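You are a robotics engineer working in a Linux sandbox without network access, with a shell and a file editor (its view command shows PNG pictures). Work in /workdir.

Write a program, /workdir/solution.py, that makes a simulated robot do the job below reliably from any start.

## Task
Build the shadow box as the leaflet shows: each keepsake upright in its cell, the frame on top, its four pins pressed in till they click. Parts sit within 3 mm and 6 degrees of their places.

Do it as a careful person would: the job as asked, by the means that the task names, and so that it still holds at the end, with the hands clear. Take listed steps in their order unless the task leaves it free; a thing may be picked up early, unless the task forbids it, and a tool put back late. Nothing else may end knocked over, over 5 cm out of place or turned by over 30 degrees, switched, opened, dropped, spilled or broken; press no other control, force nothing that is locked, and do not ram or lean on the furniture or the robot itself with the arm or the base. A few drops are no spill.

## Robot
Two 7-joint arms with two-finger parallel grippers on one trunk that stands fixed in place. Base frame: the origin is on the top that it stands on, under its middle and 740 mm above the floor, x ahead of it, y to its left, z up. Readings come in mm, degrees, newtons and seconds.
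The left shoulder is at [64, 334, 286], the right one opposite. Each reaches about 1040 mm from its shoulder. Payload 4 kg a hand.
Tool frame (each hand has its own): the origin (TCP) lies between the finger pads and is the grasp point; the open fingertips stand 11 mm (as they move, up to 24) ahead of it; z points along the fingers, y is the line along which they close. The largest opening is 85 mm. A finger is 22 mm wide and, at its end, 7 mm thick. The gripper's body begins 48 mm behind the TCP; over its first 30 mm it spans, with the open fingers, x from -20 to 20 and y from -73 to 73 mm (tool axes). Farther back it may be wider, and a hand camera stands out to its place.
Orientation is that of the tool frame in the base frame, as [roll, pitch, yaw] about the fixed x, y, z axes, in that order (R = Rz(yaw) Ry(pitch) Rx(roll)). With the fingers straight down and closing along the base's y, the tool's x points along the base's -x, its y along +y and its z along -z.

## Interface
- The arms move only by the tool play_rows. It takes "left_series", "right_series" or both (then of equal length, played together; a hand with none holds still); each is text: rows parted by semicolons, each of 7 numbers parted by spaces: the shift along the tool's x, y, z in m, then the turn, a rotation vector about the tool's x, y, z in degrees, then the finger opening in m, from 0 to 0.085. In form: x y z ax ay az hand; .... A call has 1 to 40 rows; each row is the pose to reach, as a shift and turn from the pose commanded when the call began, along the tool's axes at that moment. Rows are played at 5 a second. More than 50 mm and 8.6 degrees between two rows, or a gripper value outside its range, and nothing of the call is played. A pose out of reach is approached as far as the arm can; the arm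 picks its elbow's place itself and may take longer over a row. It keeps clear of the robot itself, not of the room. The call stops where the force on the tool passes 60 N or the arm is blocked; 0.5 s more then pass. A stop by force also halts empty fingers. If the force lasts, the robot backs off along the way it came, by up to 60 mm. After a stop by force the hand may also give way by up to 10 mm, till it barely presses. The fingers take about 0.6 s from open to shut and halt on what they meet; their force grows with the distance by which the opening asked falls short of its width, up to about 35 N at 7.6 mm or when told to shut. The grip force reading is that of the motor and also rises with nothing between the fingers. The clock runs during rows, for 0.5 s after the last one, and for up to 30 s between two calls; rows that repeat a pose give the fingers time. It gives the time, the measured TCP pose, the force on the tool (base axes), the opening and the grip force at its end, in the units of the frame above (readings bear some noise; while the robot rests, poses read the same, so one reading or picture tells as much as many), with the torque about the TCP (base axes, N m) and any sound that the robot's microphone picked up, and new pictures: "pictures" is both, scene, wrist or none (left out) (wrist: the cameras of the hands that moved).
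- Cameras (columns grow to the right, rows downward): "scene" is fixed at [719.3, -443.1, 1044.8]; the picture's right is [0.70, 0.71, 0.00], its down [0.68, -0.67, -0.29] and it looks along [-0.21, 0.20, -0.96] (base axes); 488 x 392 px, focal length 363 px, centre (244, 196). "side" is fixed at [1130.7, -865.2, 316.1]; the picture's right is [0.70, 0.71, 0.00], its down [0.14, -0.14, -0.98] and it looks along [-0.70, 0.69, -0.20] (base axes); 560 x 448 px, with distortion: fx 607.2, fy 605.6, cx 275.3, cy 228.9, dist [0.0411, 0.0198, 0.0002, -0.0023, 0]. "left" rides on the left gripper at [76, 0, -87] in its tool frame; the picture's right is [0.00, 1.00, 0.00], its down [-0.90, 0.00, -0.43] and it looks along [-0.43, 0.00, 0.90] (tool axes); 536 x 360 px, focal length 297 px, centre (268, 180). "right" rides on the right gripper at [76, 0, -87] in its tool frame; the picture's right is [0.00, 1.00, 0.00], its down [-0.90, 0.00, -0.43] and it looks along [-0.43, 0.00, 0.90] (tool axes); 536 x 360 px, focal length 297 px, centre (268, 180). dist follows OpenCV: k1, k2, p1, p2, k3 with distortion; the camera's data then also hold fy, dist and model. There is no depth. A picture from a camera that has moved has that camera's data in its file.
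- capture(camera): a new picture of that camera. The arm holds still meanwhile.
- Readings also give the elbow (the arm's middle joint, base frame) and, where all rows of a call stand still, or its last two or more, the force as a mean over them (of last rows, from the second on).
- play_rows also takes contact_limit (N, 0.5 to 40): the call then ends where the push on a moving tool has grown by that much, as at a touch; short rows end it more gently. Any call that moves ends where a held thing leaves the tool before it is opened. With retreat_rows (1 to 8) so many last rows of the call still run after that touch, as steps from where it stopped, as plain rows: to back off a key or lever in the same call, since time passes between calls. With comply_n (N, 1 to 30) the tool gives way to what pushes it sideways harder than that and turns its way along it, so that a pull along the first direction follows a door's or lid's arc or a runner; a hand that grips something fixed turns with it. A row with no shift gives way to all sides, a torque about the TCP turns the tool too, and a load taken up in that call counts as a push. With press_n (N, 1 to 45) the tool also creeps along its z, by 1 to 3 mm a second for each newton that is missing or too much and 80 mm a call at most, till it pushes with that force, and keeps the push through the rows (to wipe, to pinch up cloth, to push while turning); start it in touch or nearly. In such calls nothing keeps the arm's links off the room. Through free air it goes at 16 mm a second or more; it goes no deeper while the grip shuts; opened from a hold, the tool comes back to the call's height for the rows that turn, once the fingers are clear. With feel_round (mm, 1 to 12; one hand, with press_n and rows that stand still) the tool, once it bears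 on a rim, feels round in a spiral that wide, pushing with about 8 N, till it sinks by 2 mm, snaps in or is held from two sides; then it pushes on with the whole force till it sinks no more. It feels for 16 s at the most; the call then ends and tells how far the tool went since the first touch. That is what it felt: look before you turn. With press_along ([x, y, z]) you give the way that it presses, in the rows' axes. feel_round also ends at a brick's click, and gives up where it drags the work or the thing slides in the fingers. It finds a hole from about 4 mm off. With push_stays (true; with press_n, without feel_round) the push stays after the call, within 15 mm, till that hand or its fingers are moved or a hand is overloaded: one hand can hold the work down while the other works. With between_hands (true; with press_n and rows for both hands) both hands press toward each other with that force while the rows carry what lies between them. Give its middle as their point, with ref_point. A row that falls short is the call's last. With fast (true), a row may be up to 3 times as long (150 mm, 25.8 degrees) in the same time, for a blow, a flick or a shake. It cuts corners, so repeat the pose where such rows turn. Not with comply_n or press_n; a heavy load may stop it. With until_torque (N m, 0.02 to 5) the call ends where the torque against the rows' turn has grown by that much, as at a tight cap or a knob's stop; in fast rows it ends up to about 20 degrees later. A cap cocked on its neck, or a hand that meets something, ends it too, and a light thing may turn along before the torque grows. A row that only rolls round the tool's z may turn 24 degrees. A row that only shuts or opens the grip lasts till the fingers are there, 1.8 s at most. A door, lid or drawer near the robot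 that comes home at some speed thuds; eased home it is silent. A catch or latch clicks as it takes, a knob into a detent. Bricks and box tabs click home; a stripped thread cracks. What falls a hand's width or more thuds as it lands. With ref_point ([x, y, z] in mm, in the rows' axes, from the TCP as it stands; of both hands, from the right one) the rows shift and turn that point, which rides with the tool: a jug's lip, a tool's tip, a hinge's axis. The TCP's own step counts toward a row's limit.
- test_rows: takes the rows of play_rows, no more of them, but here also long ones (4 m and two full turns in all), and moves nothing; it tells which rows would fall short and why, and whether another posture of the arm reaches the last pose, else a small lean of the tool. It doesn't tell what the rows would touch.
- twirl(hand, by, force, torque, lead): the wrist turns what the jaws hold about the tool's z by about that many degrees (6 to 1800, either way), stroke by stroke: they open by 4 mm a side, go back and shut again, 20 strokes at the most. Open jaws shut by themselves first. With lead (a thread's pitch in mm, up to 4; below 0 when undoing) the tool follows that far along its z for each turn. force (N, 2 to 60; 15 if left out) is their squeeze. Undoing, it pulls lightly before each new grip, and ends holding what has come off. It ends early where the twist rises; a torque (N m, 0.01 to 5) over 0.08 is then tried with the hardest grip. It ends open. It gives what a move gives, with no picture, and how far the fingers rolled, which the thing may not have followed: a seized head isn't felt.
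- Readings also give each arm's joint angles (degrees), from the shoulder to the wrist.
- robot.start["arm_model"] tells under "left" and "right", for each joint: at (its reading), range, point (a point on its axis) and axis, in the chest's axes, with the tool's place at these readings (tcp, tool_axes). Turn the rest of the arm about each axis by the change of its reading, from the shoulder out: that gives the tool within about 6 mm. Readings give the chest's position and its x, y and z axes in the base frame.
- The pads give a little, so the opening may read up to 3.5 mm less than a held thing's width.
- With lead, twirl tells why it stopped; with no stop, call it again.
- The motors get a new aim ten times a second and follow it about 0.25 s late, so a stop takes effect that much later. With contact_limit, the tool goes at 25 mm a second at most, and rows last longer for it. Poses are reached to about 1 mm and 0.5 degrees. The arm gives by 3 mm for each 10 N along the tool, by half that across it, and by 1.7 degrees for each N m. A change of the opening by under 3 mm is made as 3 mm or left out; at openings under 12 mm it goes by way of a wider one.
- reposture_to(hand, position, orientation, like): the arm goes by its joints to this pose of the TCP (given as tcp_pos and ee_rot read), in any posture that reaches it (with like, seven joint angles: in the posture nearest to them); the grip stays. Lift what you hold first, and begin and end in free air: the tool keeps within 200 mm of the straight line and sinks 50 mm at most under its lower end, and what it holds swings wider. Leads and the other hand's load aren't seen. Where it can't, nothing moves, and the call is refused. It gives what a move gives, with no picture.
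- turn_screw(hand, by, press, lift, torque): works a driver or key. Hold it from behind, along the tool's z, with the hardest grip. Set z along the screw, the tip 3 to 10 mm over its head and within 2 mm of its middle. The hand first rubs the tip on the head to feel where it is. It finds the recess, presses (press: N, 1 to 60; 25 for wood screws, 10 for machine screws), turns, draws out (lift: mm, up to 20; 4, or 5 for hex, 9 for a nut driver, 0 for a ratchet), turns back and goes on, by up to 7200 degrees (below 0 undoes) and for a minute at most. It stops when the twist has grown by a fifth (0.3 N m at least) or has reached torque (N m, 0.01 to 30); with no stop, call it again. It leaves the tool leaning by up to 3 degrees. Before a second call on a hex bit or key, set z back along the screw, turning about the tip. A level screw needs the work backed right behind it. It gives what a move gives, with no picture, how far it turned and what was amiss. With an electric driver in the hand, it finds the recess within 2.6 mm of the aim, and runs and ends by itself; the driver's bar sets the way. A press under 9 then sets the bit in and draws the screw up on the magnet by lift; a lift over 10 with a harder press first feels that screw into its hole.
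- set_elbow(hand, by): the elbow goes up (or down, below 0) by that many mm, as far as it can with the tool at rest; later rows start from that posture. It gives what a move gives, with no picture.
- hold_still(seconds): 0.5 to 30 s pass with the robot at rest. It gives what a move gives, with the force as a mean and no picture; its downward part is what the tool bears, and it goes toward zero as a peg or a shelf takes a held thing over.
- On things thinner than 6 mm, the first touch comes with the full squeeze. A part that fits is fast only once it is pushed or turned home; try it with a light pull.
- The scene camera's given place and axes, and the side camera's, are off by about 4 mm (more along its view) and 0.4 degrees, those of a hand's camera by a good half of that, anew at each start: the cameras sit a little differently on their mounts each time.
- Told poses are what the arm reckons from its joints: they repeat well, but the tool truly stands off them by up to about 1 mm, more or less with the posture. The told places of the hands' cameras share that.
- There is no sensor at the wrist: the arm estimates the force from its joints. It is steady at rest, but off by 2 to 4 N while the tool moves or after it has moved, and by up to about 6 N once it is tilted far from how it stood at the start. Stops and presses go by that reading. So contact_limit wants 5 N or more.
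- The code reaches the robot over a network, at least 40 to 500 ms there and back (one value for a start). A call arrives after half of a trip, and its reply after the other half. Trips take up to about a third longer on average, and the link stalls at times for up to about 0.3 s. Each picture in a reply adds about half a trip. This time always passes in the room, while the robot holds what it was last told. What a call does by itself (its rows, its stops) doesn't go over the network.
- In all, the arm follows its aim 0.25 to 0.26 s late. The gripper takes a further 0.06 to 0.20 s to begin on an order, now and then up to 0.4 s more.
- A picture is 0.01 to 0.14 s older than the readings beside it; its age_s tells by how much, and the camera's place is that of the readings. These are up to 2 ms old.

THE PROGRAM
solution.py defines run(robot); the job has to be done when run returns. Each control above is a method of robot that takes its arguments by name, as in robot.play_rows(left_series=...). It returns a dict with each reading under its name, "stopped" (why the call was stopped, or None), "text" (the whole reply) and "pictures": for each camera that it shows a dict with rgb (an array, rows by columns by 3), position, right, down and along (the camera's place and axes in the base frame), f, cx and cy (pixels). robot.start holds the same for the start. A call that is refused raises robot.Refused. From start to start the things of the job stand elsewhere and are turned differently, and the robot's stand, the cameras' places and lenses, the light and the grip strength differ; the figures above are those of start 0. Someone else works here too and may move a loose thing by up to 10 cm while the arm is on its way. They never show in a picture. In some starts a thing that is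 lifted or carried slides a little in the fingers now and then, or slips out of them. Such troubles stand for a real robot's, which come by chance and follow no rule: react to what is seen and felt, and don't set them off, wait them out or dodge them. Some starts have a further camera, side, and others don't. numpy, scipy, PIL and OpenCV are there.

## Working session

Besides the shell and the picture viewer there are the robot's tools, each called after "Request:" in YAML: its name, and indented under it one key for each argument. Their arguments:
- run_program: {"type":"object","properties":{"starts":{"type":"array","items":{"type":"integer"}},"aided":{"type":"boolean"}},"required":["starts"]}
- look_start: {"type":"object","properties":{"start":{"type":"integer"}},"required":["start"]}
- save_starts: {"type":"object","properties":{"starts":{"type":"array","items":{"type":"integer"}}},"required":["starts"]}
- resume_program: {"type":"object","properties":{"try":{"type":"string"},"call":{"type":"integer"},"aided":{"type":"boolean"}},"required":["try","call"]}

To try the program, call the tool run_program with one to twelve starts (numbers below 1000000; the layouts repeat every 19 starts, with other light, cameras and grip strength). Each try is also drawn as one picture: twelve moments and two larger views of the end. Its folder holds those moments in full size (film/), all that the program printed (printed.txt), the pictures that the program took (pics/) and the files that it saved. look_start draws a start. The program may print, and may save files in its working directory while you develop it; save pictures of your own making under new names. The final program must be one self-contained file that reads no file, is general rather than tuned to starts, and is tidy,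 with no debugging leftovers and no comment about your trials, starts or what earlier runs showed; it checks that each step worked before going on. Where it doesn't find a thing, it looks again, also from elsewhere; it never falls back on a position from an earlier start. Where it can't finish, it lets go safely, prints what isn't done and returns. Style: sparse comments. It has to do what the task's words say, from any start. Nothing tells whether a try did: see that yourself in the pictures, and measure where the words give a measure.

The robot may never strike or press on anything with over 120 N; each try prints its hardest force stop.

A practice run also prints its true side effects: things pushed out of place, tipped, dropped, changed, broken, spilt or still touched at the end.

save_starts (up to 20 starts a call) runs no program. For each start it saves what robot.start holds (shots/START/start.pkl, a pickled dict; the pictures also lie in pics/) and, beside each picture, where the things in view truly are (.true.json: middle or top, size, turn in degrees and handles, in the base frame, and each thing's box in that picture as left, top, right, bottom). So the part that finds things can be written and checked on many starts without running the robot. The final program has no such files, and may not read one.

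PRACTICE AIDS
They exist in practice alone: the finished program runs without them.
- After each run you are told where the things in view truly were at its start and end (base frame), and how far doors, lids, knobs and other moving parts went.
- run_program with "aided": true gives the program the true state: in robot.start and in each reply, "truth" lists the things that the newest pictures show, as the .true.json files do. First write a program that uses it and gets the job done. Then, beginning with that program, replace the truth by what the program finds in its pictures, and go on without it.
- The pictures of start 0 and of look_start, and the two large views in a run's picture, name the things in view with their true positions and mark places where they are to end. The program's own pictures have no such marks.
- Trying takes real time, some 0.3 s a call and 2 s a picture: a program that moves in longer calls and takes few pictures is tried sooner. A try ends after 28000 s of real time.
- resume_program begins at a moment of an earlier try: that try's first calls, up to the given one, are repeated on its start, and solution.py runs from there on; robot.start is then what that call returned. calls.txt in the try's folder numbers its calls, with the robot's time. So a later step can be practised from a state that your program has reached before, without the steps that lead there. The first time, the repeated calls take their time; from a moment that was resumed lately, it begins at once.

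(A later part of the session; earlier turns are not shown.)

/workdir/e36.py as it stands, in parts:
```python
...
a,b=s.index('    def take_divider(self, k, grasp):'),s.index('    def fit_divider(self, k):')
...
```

Request:
run_program:
  starts: [164,165,166,167,168,169,170,171,172,173,174,175]

```text
start 164: the program ran to its end; ended at 1199 s after 692 calls; force stops 0; side effects: none; picture: runs/139_start164/film.png
truly, at the start (base frame, mm): keepsake case middle [505.0, -192.0, 18.0], turned 0.0 degrees; lighthouse tile middle [248.0, -205.0, 19.0], turned -3.0 degrees; star tile middle [439.0, -56.0, 9.0], turned -87.0 degrees; boat tile middle [163.0, -282.0, 18.0], turned 3.0 degrees; compass tile middle [163.0, -128.0, 17.0], turned -1.0 degrees; heart tile middle [345.0, -307.0, 18.0], turned 80.0 degrees; bottle tile middle [236.0, 45.0, 10.0], turned 83.0 degrees; house tile middle [248.0, -282.0, 18.0], turned 1.0 degrees; photo tile middle [351.0, -174.0, 17.0], turned 128.0 degrees; spool tile middle [163.0, -205.0, 20.0], turned 0.0 degrees; long divider middle [746.0, -339.0, 17.0], turned 0.0 degrees; short divider middle [746.0, -273.0, 17.0], turned 0.0 degrees; long divider middle [746.0, -306.0, 17.0], turned 0.0 degrees; short divider middle [746.0, -240.0, 17.0], turned 0.0 degrees; glazed frame middle [752.0, -101.0, 20.0], turned -14.0 degrees; corner pin middle [123.0, -63.0, 10.0], turned -178.0 degrees
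truly, at the end (base frame, mm): keepsake case middle [517.0, -184.0, 18.0], turned 2.0 degrees; lighthouse tile middle [457.0, -135.0, 17.0], turned 2.0 degrees; star tile middle [515.0, -133.0, 15.0], turned 2.0 degrees; boat tile middle [573.0, -131.0, 16.0], turned 2.0 degrees; compass tile middle [458.0, -186.0, 15.0], turned 1.0 degrees; heart tile middle [516.0, -183.0, 16.0], turned 2.0 degrees; bottle tile middle [575.0, -182.0, 16.0], turned 2.0 degrees; house tile middle [460.0, -236.0, 16.0], turned 2.0 degrees; photo tile middle [518.0, -234.0, 15.0], turned 3.0 degrees; spool tile middle [577.0, -233.0, 18.0], turned 3.0 degrees; long divider middle [516.0, -158.0, 19.0], turned 2.0 degrees; short divider middle [546.0, -183.0, 19.0], turned -88.0 degrees; long divider middle [518.0, -209.0, 19.0], turned 2.0 degrees; short divider middle [488.0, -184.0, 19.0], turned -88.0 degrees; glazed frame middle [518.0, -184.0, 41.0], turned 2.0 degrees; corner pin middle [422.0, -106.0, 45.0], turned 122.0 degrees
The shadow box is built.

start 165: the program ran to its end; ended at 1575 s after 926 calls; force stops 0; side effects: none; picture: runs/139_start165/film.png
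truly, at the start (base frame, mm): keepsake case middle [497.0, -186.0, 18.0], turned -4.0 degrees; lighthouse tile middle [248.0, -205.0, 19.0], turned -3.0 degrees; star tile middle [333.0, -128.0, 17.0], turned 0.0 degrees; boat tile middle [155.0, -295.0, 18.0], turned 30.0 degrees; compass tile middle [105.0, -78.0, 14.0], turned 24.0 degrees; heart tile middle [333.0, -282.0, 18.0], turned 2.0 degrees; bottle tile middle [209.0, 47.0, 10.0], turned -91.0 degrees; house tile middle [248.0, -282.0, 18.0], turned 1.0 degrees; photo tile middle [333.0, -205.0, 17.0], turned -3.0 degrees; spool tile middle [163.0, -205.0, 20.0], turned 0.0 degrees; long divider middle [752.0, -331.0, 17.0], turned 3.0 degrees; short divider middle [749.0, -265.0, 17.0], turned 3.0 degrees; long divider middle [750.0, -298.0, 17.0], turned 3.0 degrees; short divider middle [747.0, -232.0, 17.0], turned 3.0 degrees; glazed frame middle [741.0, -121.0, 20.0], turned 3.0 degrees; corner pin middle [168.0, -84.0, 15.0], turned -102.0 degrees
truly, at the end (base frame, mm): keepsake case middle [506.0, -182.0, 18.0], turned -4.0 degrees; lighthouse tile middle [451.0, -128.0, 17.0], turned -4.0 degrees; star tile middle [509.0, -131.0, 15.0], turned -3.0 degrees; boat tile middle [567.0, -135.0, 16.0], turned -3.0 degrees; compass tile middle [447.0, -178.0, 15.0], turned -4.0 degrees; heart tile middle [505.0, -181.0, 16.0], turned -4.0 degrees; bottle tile middle [564.0, -185.0, 16.0], turned -4.0 degrees; house tile middle [444.0, -228.0, 16.0], turned -4.0 degrees; photo tile middle [503.0, -232.0, 15.0], turned -4.0 degrees; spool tile middle [561.0, -236.0, 18.0], turned -3.0 degrees; long divider middle [504.0, -207.0, 19.0], turned -4.0 degrees; short divider middle [535.0, -184.0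, 19.0], turned 86.0 degrees; long divider middle [508.0, -156.0, 19.0], turned -4.0 degrees; short divider middle [477.0, -180.0, 19.0], turned 86.0 degrees; glazed frame middle [506.0, -182.0, 41.0], turned -4.0 degrees; corner pin middle [604.0, -107.0, 44.0], turned -45.0 degrees
a short divider: it slipped out of the fingers
the compass: it was not gripped
the compass: it is no longer where it was
The shadow box is built.

start 166: the program ran to its end; ended at 1297 s after 783 calls; force stops 0; side effects: none; picture: runs/139_start166/film.png
truly, at the start (base frame, mm): keepsake case middle [518.0, -219.0, 18.0], turned 90.0 degrees; lighthouse tile middle [248.0, -205.0, 19.0], turned -3.0 degrees; star tile middle [333.0, -128.0, 17.0], turned 0.0 degrees; boat tile middle [163.0, -282.0, 18.0], turned 3.0 degrees; compass tile middle [227.0, -131.0, 17.0], turned -49.0 degrees; heart tile middle [333.0, -282.0, 18.0], turned 2.0 degrees; bottle tile middle [170.0, 28.0, 10.0], turned 102.0 degrees; house tile middle [248.0, -282.0, 18.0], turned 1.0 degrees; photo tile middle [333.0, -205.0, 17.0], turned -3.0 degrees; spool tile middle [118.0, -198.0, 19.0], turned -154.0 degrees; long divider middle [748.0, -326.0, 17.0], turned 0.0 degrees; short divider middle [748.0, -260.0, 17.0], turned 0.0 degrees; long divider middle [748.0, -293.0, 17.0], turned 0.0 degrees; short divider middle [748.0, -227.0, 17.0], turned 0.0 degrees; glazed frame middle [745.0, -91.0, 20.0], turned 7.0 degrees; corner pin middle [173.0, -52.0, 27.0], turned -90.0 degrees
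truly, at the end (base frame, mm): keepsake case middle [518.0, -208.0, 18.0], turned 93.0 degrees; lighthouse tile middle [471.0, -270.0, 17.0], turned 93.0 degrees; star tile middle [468.0, -211.0, 15.0], turned 93.0 degrees; boat tile middle [464.0, -153.0, 16.0], turned 94.0 degrees; compass tile middle [521.0, -267.0, 15.0], turned 93.0 degrees; heart tile middle [517.0, -209.0, 16.0], turned 92.0 degrees; bottle tile middle [515.0, -151.0, 16.0], turned 93.0 degrees; house tile middle [572.0, -264.0, 16.0], turned 93.0 degrees; photo tile middle [568.0, -206.0, 15.0], turned 92.0 degrees; spool tile middle [566.0, -148.0, 18.0], turned -89.0 degrees; long divider middle [544.0, -208.0, 19.0], turned -87.0 degrees; short divider middle [517.0, -179.0, 19.0], turned 3.0 degrees; long divider middle [493.0, -210.0, 19.0], turned -87.0 degrees; short divider middle [520.0, -238.0, 19.0], turned 3.0 degrees; glazed frame middle [519.0, -208.0, 41.0], turned 93.0 degrees; corner pin middle [595.0, -112.0, 44.0], turned 21.0 degrees
The shadow box is built.

start 167: the program ran to its end; ended at 1236 s after 716 calls; force stops 0; side effects: none; picture: runs/139_start167/film.png
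truly, at the start (base frame, mm): keepsake case middle [505.0, -192.0, 18.0], turned 0.0 degrees; lighthouse tile middle [248.0, -205.0, 19.0], turned -3.0 degrees; star tile middle [441.0, -56.0, 9.0], turned -45.0 degrees; boat tile middle [163.0, -282.0, 18.0], turned 3.0 degrees; compass tile middle [163.0, -128.0, 17.0], turned -1.0 degrees; heart tile middle [355.0, -320.0, 17.0], turned -25.0 degrees; bottle tile middle [226.0, 29.0, 10.0], turned 173.0 degrees; house tile middle [248.0, -282.0, 18.0], turned 1.0 degrees; photo tile middle [328.0, -169.0, 17.0], turned -53.0 degrees; spool tile middle [163.0, -205.0, 20.0], turned 0.0 degrees; long divider middle [735.0, -314.0, 17.0], turned -4.0 degrees; short divider middle [740.0, -248.0, 17.0], turned -4.0 degrees; long divider middle [737.0, -281.0, 17.0], turned -4.0 degrees; short divider middle [742.0, -215.0, 17.0], turned -4.0 degrees; glazed frame middle [749.0, -105.0, 20.0], turned -4.0 degrees; corner pin middle [221.0, -74.0, 14.0], turned -121.0 degrees
truly, at the end (base frame, mm): keepsake case middle [514.0, -182.0, 18.0], turned 1.0 degrees; lighthouse tile middle [455.0, -133.0, 17.0], turned 1.0 degrees; star tile middle [513.0, -131.0, 15.0], turned 2.0 degrees; boat tile middle [572.0, -130.0, 16.0], turned 1.0 degrees; compass tile middle [456.0, -183.0, 15.0], turned 2.0 degrees; heart tile middle [515.0, -181.0, 16.0], turned 1.0 degrees; bottle tile middle [573.0, -181.0, 16.0], turned 1.0 degrees; house tile middle [457.0, -233.0, 16.0], turned 1.0 degrees; photo tile middle [516.0, -233.0, 15.0], turned 2.0 degrees; spool tile middle [574.0, -231.0, 18.0], turned 1.0 degrees; long divider middle [515.0, -207.0, 19.0], turned 1.0 degrees; short divider middle [544.0, -181.0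, 19.0], turned -89.0 degrees; long divider middle [514.0, -156.0, 19.0], turned 1.0 degrees; short divider middle [485.0, -183.0, 19.0], turned -89.0 degrees; glazed frame middle [514.0, -182.0, 41.0], turned 1.0 degrees; corner pin middle [420.0, -103.0, 44.0], turned 150.0 degrees
The shadow box is built.

start 168: the program ran to its end; ended at 1486 s after 930 calls; force stops 0; side effects: none; picture: runs/139_start168/film.png
truly, at the start (base frame, mm): keepsake case middle [563.0, -182.0, 18.0], turned -2.0 degrees; lighthouse tile middle [298.0, -205.0, 19.0], turned -3.0 degrees; star tile middle [402.0, -76.0, 19.0], turned 19.0 degrees; boat tile middle [192.0, -304.0, 18.0], turned -64.0 degrees; compass tile middle [266.0, -115.0, 17.0], turned -31.0 degrees; heart tile middle [383.0, -282.0, 18.0], turned 2.0 degrees; bottle tile middle [310.0, 5.0, 10.0], turned -103.0 degrees; house tile middle [310.0, -307.0, 18.0], turned 93.0 degrees; photo tile middle [407.0, -205.0, 17.0], turned -176.0 degrees; spool tile middle [213.0, -205.0, 20.0], turned 0.0 degrees; long divider middle [792.0, -318.0, 17.0], turned 0.0 degrees; short divider middle [792.0, -252.0, 17.0], turned 0.0 degrees; long divider middle [792.0, -285.0, 17.0], turned 0.0 degrees; short divider middle [792.0, -219.0, 17.0], turned 0.0 degrees; glazed frame middle [793.0, -108.0, 20.0], turned 0.0 degrees; corner pin middle [168.0, -72.0, 9.0], turned 176.0 degrees
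truly, at the end (base frame, mm): keepsake case middle [570.0, -171.0, 18.0], turned -2.0 degrees; lighthouse tile middle [513.0, -119.0, 17.0], turned -2.0 degrees; star tile middle [572.0, -121.0, 15.0], turned -1.0 degrees; boat tile middle [630.0, -122.0, 16.0], turned -1.0 degrees; compass tile middle [512.0, -169.0, 15.0], turned -1.0 degrees; heart tile middle [570.0, -170.0, 16.0], turned -2.0 degrees; bottle tile middle [628.0, -173.0, 16.0], turned -2.0 degrees; house tile middle [510.0, -219.0, 16.0], turned -3.0 degrees; photo tile middle [567.0, -222.0, 15.0], turned -2.0 degrees; spool tile middle [626.0, -224.0, 18.0], turned -2.0 degrees; long divider middle [571.0, -146.0, 19.0], turned -2.0 degrees; short divider middle [599.0, -172.0, 19.0], turned 88.0 degrees; long divider middle [569.0, -196.0, 19.0], turned -2.0 degrees; short divider middle [540.0, -170.0, 19.0], turned 88.0 degrees; glazed frame middle [570.0, -171.0, 41.0], turned -2.0 degrees; corner pin middle [666.0, -93.0, 44.0], turned 76.0 degrees
the compass: it slipped out of the fingers
a pin: the right hand did not get where it was sent
a pin: it was not gripped
The shadow box is built.

start 169: the program ran to its end; ended at 1153 s after 632 calls; force stops 0; side effects: none; picture: runs/139_start169/film.png
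truly, at the start (base frame, mm): keepsake case middle [505.0, -192.0, 18.0], turned 0.0 degrees; lighthouse tile middle [253.0, -196.0, 19.0], turned -2.0 degrees; star tile middle [337.0, -118.0, 17.0], turned 1.0 degrees; boat tile middle [179.0, -303.0, 18.0], turned -32.0 degrees; compass tile middle [167.0, -120.0, 17.0], turned 0.0 degrees; heart tile middle [363.0, -261.0, 18.0], turned 90.0 degrees; bottle tile middle [252.0, -119.0, 18.0], turned -1.0 degrees; house tile middle [254.0, -273.0, 18.0], turned 2.0 degrees; photo tile middle [338.0, -195.0, 17.0], turned -2.0 degrees; spool tile middle [108.0, -211.0, 17.0], turned 157.0 degrees; long divider middle [746.0, -339.0, 17.0], turned 0.0 degrees; short divider middle [746.0, -273.0, 17.0], turned 0.0 degrees; long divider middle [746.0, -306.0, 17.0], turned 0.0 degrees; short divider middle [746.0, -240.0, 17.0], turned 0.0 degrees; glazed frame middle [742.0, -107.0, 20.0], turned -22.0 degrees; corner pin middle [197.0, -68.0, 14.0], turned -136.0 degrees
truly, at the end (base frame, mm): keepsake case middle [515.0, -188.0, 18.0], turned -1.0 degrees; lighthouse tile middle [456.0, -137.0, 17.0], turned -1.0 degrees; star tile middle [515.0, -137.0, 15.0], turned 0.0 degrees; boat tile middle [573.0, -138.0, 16.0], turned 0.0 degrees; compass tile middle [456.0, -187.0, 15.0], turned -1.0 degrees; heart tile middle [515.0, -187.0, 16.0], turned -1.0 degrees; bottle tile middle [573.0, -189.0, 16.0], turned -1.0 degrees; house tile middle [456.0, -238.0, 16.0], turned 0.0 degrees; photo tile middle [514.0, -240.0, 15.0], turned -1.0 degrees; spool tile middle [572.0, -239.0, 18.0], turned 180.0 degrees; long divider middle [515.0, -163.0, 19.0], turned 0.0 degrees; short divider middle [544.0,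 -189.0, 19.0], turned -91.0 degrees; long divider middle [514.0, -214.0, 19.0], turned 0.0 degrees; short divider middle [485.0, -188.0, 19.0], turned -91.0 degrees; glazed frame middle [515.0, -188.0, 41.0], turned 0.0 degrees; corner pin middle [609.0, -108.0, 44.0], turned -58.0 degrees
The shadow box is built.

start 170: the program ran to its end; ended at 1522 s after 796 calls; force stops 0; side effects: none; picture: runs/139_start170/film.png
truly, at the start (base frame, mm): keepsake case middle [502.0, -246.0, 18.0], turned 102.0 degrees; lighthouse tile middle [259.0, -202.0, 19.0], turned -108.0 degrees; star tile middle [475.0, -59.0, 9.0], turned 137.0 degrees; boat tile middle [178.0, -317.0, 18.0], turned 176.0 degrees; compass tile middle [156.0, -105.0, 17.0], turned -71.0 degrees; heart tile middle [333.0, -282.0, 18.0], turned 2.0 degrees; bottle tile middle [296.0, -98.0, 18.0], turned 8.0 degrees; house tile middle [248.0, -282.0, 18.0], turned 1.0 degrees; photo tile middle [337.0, -168.0, 17.0], turned -87.0 degrees; spool tile middle [173.0, -215.0, 20.0], turned 112.0 degrees; long divider middle [748.0, -346.0, 17.0], turned 2.0 degrees; short divider middle [745.0, -280.0, 17.0], turned 2.0 degrees; long divider middle [747.0, -313.0, 17.0], turned 2.0 degrees; short divider middle [744.0, -247.0, 17.0], turned 2.0 degrees; glazed frame middle [740.0, -136.0, 20.0], turned 2.0 degrees; corner pin middle [211.0, -79.0, 15.0], turned -180.0 degrees
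truly, at the end (base frame, mm): keepsake case middle [501.0, -243.0, 18.0], turned 103.0 degrees; lighthouse tile middle [465.0, -311.0, 17.0], turned 103.0 degrees; star tile middle [452.0, -254.0, 15.0], turned 104.0 degrees; boat tile middle [438.0, -197.0, 16.0], turned 102.0 degrees; compass tile middle [515.0, -299.0, 15.0], turned 103.0 degrees; heart tile middle [502.0, -243.0, 16.0], turned 104.0 degrees; bottle tile middle [487.0, -185.0, 16.0], turned 103.0 degrees; house tile middle [564.0, -287.0, 16.0], turned 104.0 degrees; photo tile middle [551.0, -231.0, 15.0], turned 103.0 degrees; spool tile middle [536.0, -175.0, 18.0], turned 103.0 degrees; long divider middle [526.0, -237.0, 19.0], turned -77.0 degrees; short divider middle [494.0, -214.0, 19.0], turned -167.0 degrees; long divider middle [476.0, -249.0, 19.0], turned -77.0 degrees; short divider middle [508.0, -271.0, 19.0], turned 13.0 degrees; glazed frame middle [501.0, -243.0, 41.0], turned -77.0 degrees; corner pin middle [559.0, -134.0, 44.0], turned -55.0 degrees
The shadow box is built.

start 171: the program ran to its end; ended at 1649 s after 762 calls; force stops 0; side effects: none; picture: runs/139_start171/film.png
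truly, at the start (base frame, mm): keepsake case middle [508.0, -192.0, 18.0], turned 0.0 degrees; lighthouse tile middle [239.0, -167.0, 19.0], turned -72.0 degrees; star tile middle [349.0, -108.0, 17.0], turned -5.0 degrees; boat tile middle [150.0, -320.0, 17.0], turned 105.0 degrees; compass tile middle [163.0, -128.0, 17.0], turned -1.0 degrees; heart tile middle [333.0, -282.0, 18.0], turned 2.0 degrees; bottle tile middle [196.0, 47.0, 10.0], turned -98.0 degrees; house tile middle [242.0, -296.0, 18.0], turned -141.0 degrees; photo tile middle [333.0, -205.0, 17.0], turned -3.0 degrees; spool tile middle [130.0, -228.0, 20.0], turned -99.0 degrees; long divider middle [746.0, -340.0, 17.0], turned 0.0 degrees; short divider middle [746.0, -274.0, 17.0], turned 0.0 degrees; long divider middle [746.0, -307.0, 17.0], turned 0.0 degrees; short divider middle [746.0, -241.0, 17.0], turned 0.0 degrees; glazed frame middle [737.0, -95.0, 20.0], turned -7.0 degrees; corner pin middle [142.0, -74.0, 15.0], turned 168.0 degrees
truly, at the end (base frame, mm): keepsake case middle [522.0, -184.0, 18.0], turned 0.0 degrees; lighthouse tile middle [464.0, -134.0, 17.0], turned 0.0 degrees; star tile middle [521.0, -133.0, 15.0], turned 1.0 degrees; boat tile middle [580.0, -133.0, 16.0], turned 1.0 degrees; compass tile middle [463.0, -184.0, 15.0], turned 1.0 degrees; heart tile middle [521.0, -183.0, 16.0], turned 0.0 degrees; bottle tile middle [580.0, -183.0, 16.0], turned 0.0 degrees; house tile middle [464.0, -235.0, 16.0], turned 2.0 degrees; photo tile middle [522.0, -234.0, 15.0], turned 1.0 degrees; spool tile middle [582.0, -235.0, 18.0], turned 179.0 degrees; long divider middle [522.0, -209.0, 19.0], turned 1.0 degrees; short divider middle [551.0, -184.0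, 19.0], turned -89.0 degrees; long divider middle [522.0, -158.0, 19.0], turned 0.0 degrees; short divider middle [493.0, -184.0, 19.0], turned -90.0 degrees; glazed frame middle [522.0, -184.0, 41.0], turned 0.0 degrees; corner pin middle [429.0, -104.0, 44.0], turned 4.0 degrees
The shadow box is built.

start 172: the program ran to its end; ended at 1526 s after 782 calls; force stops 0; side effects: none; picture: runs/139_start172/film.png
truly, at the start (base frame, mm): keepsake case middle [560.0, -181.0, 18.0], turned 91.0 degrees; lighthouse tile middle [298.0, -205.0, 19.0], turned -3.0 degrees; star tile middle [399.0, -105.0, 17.0], turned -150.0 degrees; boat tile middle [161.0, -321.0, 15.0], turned -164.0 degrees; compass tile middle [231.0, -104.0, 17.0], turned -93.0 degrees; heart tile middle [383.0, -282.0, 18.0], turned 2.0 degrees; bottle tile middle [298.0, -128.0, 18.0], turned -2.0 degrees; house tile middle [298.0, -282.0, 18.0], turned 1.0 degrees; photo tile middle [409.0, -200.0, 17.0], turned 167.0 degrees; spool tile middle [153.0, -220.0, 16.0], turned -91.0 degrees; long divider middle [778.0, -347.0, 17.0], turned -3.0 degrees; short divider middle [781.0, -281.0, 17.0], turned -3.0 degrees; long divider middle [779.0, -314.0, 17.0], turned -3.0 degrees; short divider middle [782.0, -248.0, 17.0], turned -3.0 degrees; glazed frame middle [782.0, -101.0, 20.0], turned -100.0 degrees; corner pin middle [172.0, -79.0, 15.0], turned -133.0 degrees
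truly, at the end (base frame, mm): keepsake case middle [558.0, -169.0, 18.0], turned 92.0 degrees; lighthouse tile middle [509.0, -230.0, 17.0], turned 92.0 degrees; star tile middle [507.0, -172.0, 15.0], turned 93.0 degrees; boat tile middle [504.0, -114.0, 16.0], turned 93.0 degrees; compass tile middle [560.0, -229.0, 15.0], turned 94.0 degrees; heart tile middle [557.0, -170.0, 16.0], turned 91.0 degrees; bottle tile middle [555.0, -112.0, 16.0], turned 92.0 degrees; house tile middle [611.0, -226.0, 16.0], turned 92.0 degrees; photo tile middle [608.0, -168.0, 15.0], turned 92.0 degrees; spool tile middle [605.0, -110.0, 18.0], turned -88.0 degrees; long divider middle [583.0, -169.0, 19.0], turned -88.0 degrees; short divider middle [556.0, -140.0, 19.0], turned 2.0 degrees; long divider middle [532.0, -171.0, 19.0], turned -88.0 degrees; short divider middle [559.0, -199.0, 19.0], turned 2.0 degrees; glazed frame middle [558.0, -169.0, 41.0], turned -88.0 degrees; corner pin middle [635.0, -73.0, 44.0], turned -46.0 degrees
the lighthouse: the left hand did not get where it was sent
the boat: it is out of reach
the spool: it slipped out of the fingers
a pin: it slipped out of the fingers
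The shadow box is built.

start 173: the program ran to its end; ended at 1666 s after 909 calls; force stops 0; side effects: none; picture: runs/139_start173/film.png
truly, at the start (base frame, mm): keepsake case middle [515.0, -172.0, 18.0], turned -82.0 degrees; lighthouse tile middle [248.0, -205.0, 19.0], turned -3.0 degrees; star tile middle [333.0, -128.0, 17.0], turned 0.0 degrees; boat tile middle [163.0, -282.0, 18.0], turned 3.0 degrees; compass tile middle [116.0, -83.0, 15.0], turned 39.0 degrees; heart tile middle [329.0, -305.0, 18.0], turned -169.0 degrees; bottle tile middle [181.0, 17.0, 10.0], turned -6.0 degrees; house tile middle [247.0, -320.0, 18.0], turned 38.0 degrees; photo tile middle [333.0, -205.0, 17.0], turned -3.0 degrees; spool tile middle [163.0, -205.0, 20.0], turned 0.0 degrees; long divider middle [758.0, -328.0, 17.0], turned 2.0 degrees; short divider middle [755.0, -262.0, 17.0], turned 2.0 degrees; long divider middle [756.0, -295.0, 17.0], turned 2.0 degrees; short divider middle [754.0, -229.0, 17.0], turned 2.0 degrees; glazed frame middle [749.0, -118.0, 20.0], turned 2.0 degrees; corner pin middle [112.0, -220.0, 6.0], turned -160.0 degrees
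truly, at the end (base frame, mm): keepsake case middle [510.0, -164.0, 18.0], turned -83.0 degrees; lighthouse tile middle [467.0, -229.0, 17.0], turned 97.0 degrees; star tile middle [459.0, -171.0, 15.0], turned 98.0 degrees; boat tile middle [452.0, -113.0, 16.0], turned 97.0 degrees; compass tile middle [517.0, -223.0, 15.0], turned 96.0 degrees; heart tile middle [510.0, -164.0, 16.0], turned 96.0 degrees; bottle tile middle [502.0, -106.0, 16.0], turned 97.0 degrees; house tile middle [566.0, -216.0, 16.0], turned 97.0 degrees; photo tile middle [560.0, -157.0, 15.0], turned 98.0 degrees; spool tile middle [553.0, -100.0, 18.0], turned 95.0 degrees; long divider middle [535.0, -161.0, 19.0], turned -83.0 degrees; short divider middle [506.0, -135.0, 19.0], turned 7.0 degrees; long divider middle [484.0, -167.0, 19.0], turned -83.0 degrees; short divider middle [513.0, -193.0, 19.0], turned 7.0 degrees; glazed frame middle [510.0, -164.0, 41.0], turned -83.0 degrees; corner pin middle [441.0, -266.0, 43.0], turned -87.0 degrees
the lighthouse: it is no longer where it was
a pin: it was not gripped
a pin: it was not gripped
a pin: it did not come up
The shadow box is built.

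start 174: the program ran to its end; ended at 1570 s after 761 calls; force stops 0; side effects: none; picture: runs/139_start174/film.png
truly, at the start (base frame, mm): keepsake case middle [497.0, -237.0, 18.0], turned -7.0 degrees; lighthouse tile middle [248.0, -205.0, 19.0], turned -3.0 degrees; star tile middle [333.0, -128.0, 17.0], turned 0.0 degrees; boat tile middle [163.0, -282.0, 18.0], turned 3.0 degrees; compass tile middle [113.0, -130.0, 15.0], turned 41.0 degrees; heart tile middle [335.0, -316.0, 18.0], turned 1.0 degrees; bottle tile middle [152.0, 10.0, 10.0], turned 28.0 degrees; house tile middle [248.0, -282.0, 18.0], turned 1.0 degrees; photo tile middle [333.0, -205.0, 17.0], turned -3.0 degrees; spool tile middle [163.0, -205.0, 20.0], turned 0.0 degrees; long divider middle [747.0, -343.0, 17.0], turned 0.0 degrees; short divider middle [747.0, -277.0, 17.0], turned 0.0 degrees; long divider middle [747.0, -310.0, 17.0], turned 0.0 degrees; short divider middle [747.0, -244.0, 17.0], turned 0.0 degrees; glazed frame middle [749.0, -95.0, 20.0], turned -1.0 degrees; corner pin middle [193.0, -129.0, 14.0], turned -35.0 degrees
truly, at the end (base frame, mm): keepsake case middle [504.0, -231.0, 18.0], turned -5.0 degrees; lighthouse tile middle [451.0, -175.0, 17.0], turned -6.0 degrees; star tile middle [509.0, -180.0, 15.0], turned -5.0 degrees; boat tile middle [567.0, -187.0, 16.0], turned -5.0 degrees; compass tile middle [446.0, -226.0, 15.0], turned -6.0 degrees; heart tile middle [505.0, -230.0, 16.0], turned -6.0 degrees; bottle tile middle [562.0, -236.0, 16.0], turned -6.0 degrees; house tile middle [441.0, -275.0, 16.0], turned -5.0 degrees; photo tile middle [499.0, -281.0, 15.0], turned -5.0 degrees; spool tile middle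 [557.0, -287.0, 18.0], turned -6.0 degrees; long divider middle [501.0, -256.0, 19.0], turned -5.0 degrees; short divider middle [533.0, -233.0, 19.0], turned 84.0 degrees; long divider middle [506.0, -205.0, 19.0], turned -6.0 degrees; short divider middle [475.0, -228.0, 19.0], turned 84.0 degrees; glazed frame middle [504.0, -231.0, 41.0], turned -5.0 degrees; corner pin middle [604.0, -159.0, 44.0], turned -57.0 degrees
a pin: something is in the way of the fingers
a pin: something is in the way of the fingers
The shadow box is built.

start 175: the program ran to its end; ended at 1678 s after 975 calls; force stops 0; side effects: none; picture: runs/139_start175/film.png
truly, at the start (base frame, mm): keepsake case middle [494.0, -288.0, 18.0], turned 0.0 degrees; lighthouse tile middle [248.0, -205.0, 19.0], turned -3.0 degrees; star tile middle [503.0, -97.0, 9.0], turned -178.0 degrees; boat tile middle [177.0, -282.0, 18.0], turned 97.0 degrees; compass tile middle [147.0, -110.0, 17.0], turned -112.0 degrees; heart tile middle [342.0, -300.0, 18.0], turned 28.0 degrees; bottle tile middle [195.0, 38.0, 10.0], turned 129.0 degrees; house tile middle [248.0, -282.0, 18.0], turned 1.0 degrees; photo tile middle [333.0, -205.0, 17.0], turned -3.0 degrees; spool tile middle [163.0, -205.0, 20.0], turned 0.0 degrees; long divider middle [736.0, -318.0, 17.0], turned -1.0 degrees; short divider middle [737.0, -252.0, 17.0], turned -1.0 degrees; long divider middle [736.0, -285.0, 17.0], turned -1.0 degrees; short divider middle [737.0, -219.0, 17.0], turned -1.0 degrees; glazed frame middle [740.0, -108.0, 20.0], turned -1.0 degrees; corner pin middle [217.0, -76.0, 15.0], turned 33.0 degrees
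truly, at the end (base frame, mm): keepsake case middle [505.0, -283.0, 18.0], turned 1.0 degrees; lighthouse tile middle [445.0, -232.0, 17.0], turned 1.0 degrees; star tile middle [504.0, -232.0, 15.0], turned 1.0 degrees; boat tile middle [562.0, -232.0, 16.0], turned 1.0 degrees; compass tile middle [446.0, -284.0, 15.0], turned 0.0 degrees; heart tile middle [504.0, -282.0, 16.0], turned 1.0 degrees; bottle tile middle [563.0, -282.0, 16.0], turned 1.0 degrees; house tile middle [447.0, -335.0, 16.0], turned 0.0 degrees; photo tile middle [506.0, -334.0, 15.0], turned 1.0 degrees; spool tile middle [564.0, -332.0, 18.0], turned 1.0 degrees; long divider middle [505.0, -308.0, 19.0], turned 1.0 degrees; short divider middle [534.0, -282.0, 19.0], turned -89.0 degrees; long divider middle [505.0, -257.0, 19.0], turned 1.0 degrees; short divider middle [476.0, -283.0, 19.0], turned -89.0 degrees; glazed frame middle [505.0, -283.0, 41.0], turned 1.0 degrees; corner pin middle [600.0, -362.0, 44.0], turned -137.0 degrees
the star: it slipped out of the fingers
the boat: it is no longer where it was
the boat: it is no longer where it was
a pin: it slipped out of the fingers
a pin: it slipped out of the fingers
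a pin: it slipped out of the fingers
The shadow box is built.
```

```bash
cd /workdir && cat > chk139.py <<'EOF'
import numpy as np
# case, 9 tiles, 4 dividers, frame, pin: x y z turn
D={
164:"517 -184 18 2;457 -135 17 2;515 -133 15 2;573 -131 16 2;458 -186 15 1;516 -183 16 2;575 -182 16 2;460 -236 16 2;518 -234 15 3;577 -233 18 3;516 -158 19 2;546 -183 19 -88;518 -209 19 2;488 -184 19 -88;518 -184 41 2;422 -106 45 122",
165:"506 -182 18 -4;451 -128 17 -4;509 -131 15 -3;567 -135 16 -3;447 -178 15 -4;505 -181 16 -4;564 -185 16 -4;444 -228 16 -4;503 -232 15 -4;561 -236 18 -3;504 -207 19 -4;535 -184 19 86;508 -156 19 -4;477 -180 19 86;506 -182 41 -4;604 -107 44 -45",
166:"518 -208 18 93;471 -270 17 93;468 -211 15 93;464 -153 16 94;521 -267 15 93;517 -209 16 92;515 -151 16 93;572 -264 16 93;568 -206 15 92;566 -148 18 -89;544 -208 19 -87;517 -179 19 3;493 -210 19 -87;520 -238 19 3;519 -208 41 93;595 -112 44 21",
167:"514 -182 18 1;455 -133 17 1;513 -131 15 2;572 -130 16 1;456 -183 15 2;515 -181 16 1;573 -181 16 1;457 -233 16 1;516 -233 15 2;574 -231 18 1;515 -207 19 1;544 -181 19 -89;514 -156 19 1;485 -183 19 -89;514 -182 41 1;420 -103 44 150",
168:"570 -171 18 -2;513 -119 17 -2;572 -121 15 -1;630 -122 16 -1;512 -169 15 -1;570 -170 16 -2;628 -173 16 -2;510 -219 16 -3;567 -222 15 -2;626 -224 18 -2;571 -146 19 -2;599 -172 19 88;569 -196 19 -2;540 -170 19 88;570 -171 41 -2;666 -93 44 76",
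169:"515 -188 18 -1;456 -137 17 -1;515 -137 15 0;573 -138 16 0;456 -187 15 -1;515 -187 16 -1;573 -189 16 -1;456 -238 16 0;514 -240 15 -1;572 -239 18 180;515 -163 19 0;544 -189 19 -91;514 -214 19 0;485 -188 19 -91;515 -188 41 0;609 -108 44 -58",
170:"501 -243 18 103;465 -311 17 103;452 -254 15 104;438 -197 16 102;515 -299 15 103;502 -243 16 104;487 -185 16 103;564 -287 16 104;551 -231 15 103;536 -175 18 103;526 -237 19 -77;494 -214 19 -167;476 -249 19 -77;508 -271 19 13;501 -243 41 -77;559 -134 44 -55",
171:"522 -184 18 0;464 -134 17 0;521 -133 15 1;580 -133 16 1;463 -184 15 1;521 -183 16 0;580 -183 16 0;464 -235 16 2;522 -234 15 1;582 -235 18 179;522 -209 19 1;551 -184 19 -89;522 -158 19 0;493 -184 19 -90;522 -184 41 0;429 -104 44 4",
172:"558 -169 18 92;509 -230 17 92;507 -172 15 93;504 -114 16 93;560 -229 15 94;557 -170 16 91;555 -112 16 92;611 -226 16 92;608 -168 15 92;605 -110 18 -88;583 -169 19 -88;556 -140 19 2;532 -171 19 -88;559 -199 19 2;558 -169 41 -88;635 -73 44 -46",
173:"510 -164 18 -83;467 -229 17 97;459 -171 15 98;452 -113 16 97;517 -223 15 96;510 -164 16 96;502 -106 16 97;566 -216 16 97;560 -157 15 98;553 -100 18 95;535 -161 19 -83;506 -135 19 7;484 -167 19 -83;513 -193 19 7;510 -164 41 -83;441 -266 43 -87",
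174:"504 -231 18 -5;451 -175 17 -6;509 -180 15 -5;567 -187 16 -5;446 -226 15 -6;505 -230 16 -6;562 -236 16 -6;441 -275 16 -5;499 -281 15 -5;557 -287 18 -6;501 -256 19 -5;533 -233 19 84;506 -205 19 -6;475 -228 19 84;504 -231 41 -5;604 -159 44 -57",
175:"505 -283 18 1;445 -232 17 1;504 -232 15 1;562 -232 16 1;446 -284 15 0;504 -282 16 1;563 -282 16 1;447 -335 16 0;506 -334 15 1;564 -332 18 1;505 -308 19 1;534 -282 19 -89;505 -257 19 1;476 -283 19 -89;505 -283 41 1;600 -362 44 -137"}
w=lambda a,p:abs((a+p/2)%p-p/2)
for s,t in D.items():
    P=np.array([r.split() for r in t.split(';')],float); yaw=P[0,3]+180*(P[0,3]<-45); c,n=np.cos(np.radians(yaw)),np.sin(np.radians(yaw))
    L=(P[:,:2]-P[0,:2])@[[c,-n],[n,c]]; a=P[:,3]-yaw
    cells=np.array([(x,y) for y in (51,0,-51) for x in (-59,0,59)])
    d=list(np.linalg.norm(L[1:10]-cells,axis=1))+list(np.linalg.norm(abs(L[10:])-[(0,25.5),(29.5,0)]*2 if 0 else abs(L[10:])-[(0,25.5),(29.5,0),(0,25.5),(29.5,0),(0,0),(93,81)],axis=1))
    t=list(w(a[1:9],360))+[w(a[9],180)]+list(w(a[10:15]-[0,90,0,90,0],180))
    print(s,'worst offset %.1f mm'%max(d),'worst turn %.0f deg'%max(t),'heights',P[1:,2].astype(int).tolist())
EOF
python3 chk139.py; ls runs/139_start164 runs/139_start164/film; tail -3 runs/139_start164/calls.txt | cut -c1-200; grep -c snap runs/139_start1*/calls.txt; cmp solution.py runs/139_start175/solution.py && echo same file
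```

```text
164 worst offset 1.4 mm worst turn 1 deg heights [17, 15, 16, 15, 16, 16, 16, 15, 18, 19, 19, 19, 19, 41, 45]
165 worst offset 1.4 mm worst turn 1 deg heights [17, 15, 16, 15, 16, 16, 16, 15, 18, 19, 19, 19, 19, 41, 44]
166 worst offset 1.9 mm worst turn 2 deg heights [17, 15, 16, 15, 16, 16, 16, 15, 18, 19, 19, 19, 19, 41, 44]
167 worst offset 1.5 mm worst turn 1 deg heights [17, 15, 16, 15, 16, 16, 16, 15, 18, 19, 19, 19, 19, 41, 44]
168 worst offset 1.2 mm worst turn 1 deg heights [17, 15, 16, 15, 16, 16, 16, 15, 18, 19, 19, 19, 19, 41, 44]
169 worst offset 1.9 mm worst turn 1 deg heights [17, 15, 16, 15, 16, 16, 16, 15, 18, 19, 19, 19, 19, 41, 44]
170 worst offset 2.0 mm worst turn 1 deg heights [17, 15, 16, 15, 16, 16, 16, 15, 18, 19, 19, 19, 19, 41, 44]
171 worst offset 1.4 mm worst turn 2 deg heights [17, 15, 16, 15, 16, 16, 16, 15, 18, 19, 19, 19, 19, 41, 44]
172 worst offset 2.6 mm worst turn 2 deg heights [17, 15, 16, 15, 16, 16, 16, 15, 18, 19, 19, 19, 19, 41, 44]
173 worst offset 1.8 mm worst turn 2 deg heights [17, 15, 16, 15, 16, 16, 16, 15, 18, 19, 19, 19, 19, 41, 43]
174 worst offset 1.7 mm worst turn 1 deg heights [17, 15, 16, 15, 16, 16, 16, 15, 18, 19, 19, 19, 19, 41, 44]
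175 worst offset 1.5 mm worst turn 1 deg heights [17, 15, 16, 15, 16, 16, 16, 15, 18, 19, 19, 19, 19, 41, 44]
runs/139_start164:
calls.txt
film
film.png
pics
printed.txt
solution.py

runs/139_start164/film:
00_0s.png
01_42s.png
02_89s.png
03_129s.png
04_186s.png
05_295s.png
06_409s.png
07_631s.png
08_739s.png
09_864s.png
10_1063s.png
11_1199s.png
690 1193.4 s play_rows
691 1196.4 s play_rows
692 1199.2 s play_rows
runs/139_start164/calls.txt:0
runs/139_start165/calls.txt:0
runs/139_start166/calls.txt:0
runs/139_start167/calls.txt:0
runs/139_start168/calls.txt:0
runs/139_start169/calls.txt:0
runs/139_start170/calls.txt:0
runs/139_start171/calls.txt:0
runs/139_start172/calls.txt:0
runs/139_start173/calls.txt:0
runs/139_start174/calls.txt:0
runs/139_start175/calls.txt:0
same file
```

```bash
cd /workdir && ls runs/139_start164/pics | tail -4 && rm -f v/a.png && python3 - <<'EOF'
import cv2, glob, numpy as np
ims=[]
for s in range(164,176):
    p=sorted(glob.glob(f'runs/139_start{s}/film/11_*.png'))[0]
    im=cv2.imread(p)
    h,w=im.shape[:2]
    im=cv2.resize(im[h//5:h*4//5, w//5:w*4//5],(480,386),interpolation=cv2.INTER_CUBIC)
    cv2.putText(im,str(s),(5,20),0,0.7,(0,255,255),2); ims.append(im)
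cv2.imwrite('v/a.png',np.vstack([np.hstack(ims[k:k+4]) for k in (0,4,8)]))
EOF
```

```text
726_right.json
726_right.png
741_right.json
741_right.png
```

View /workdir/v/a.png

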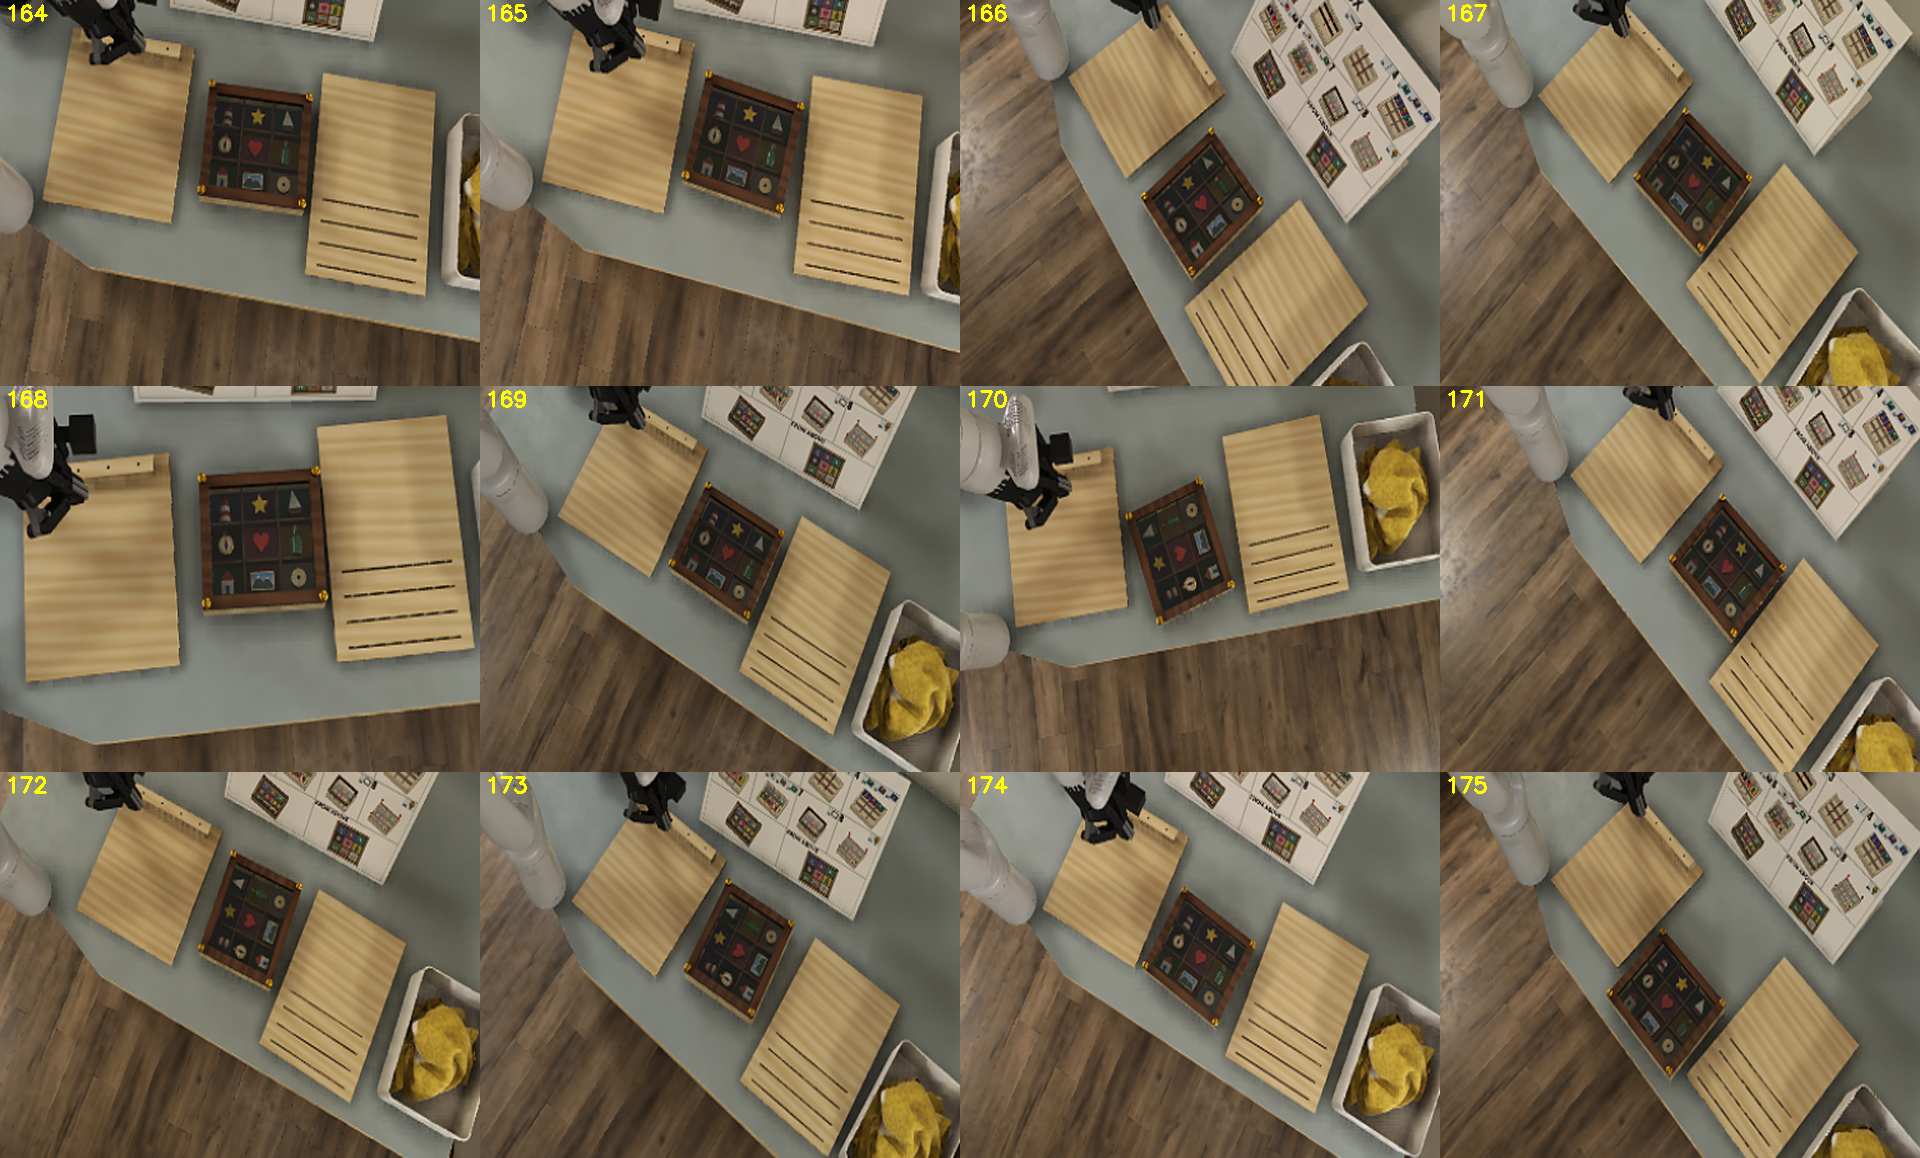

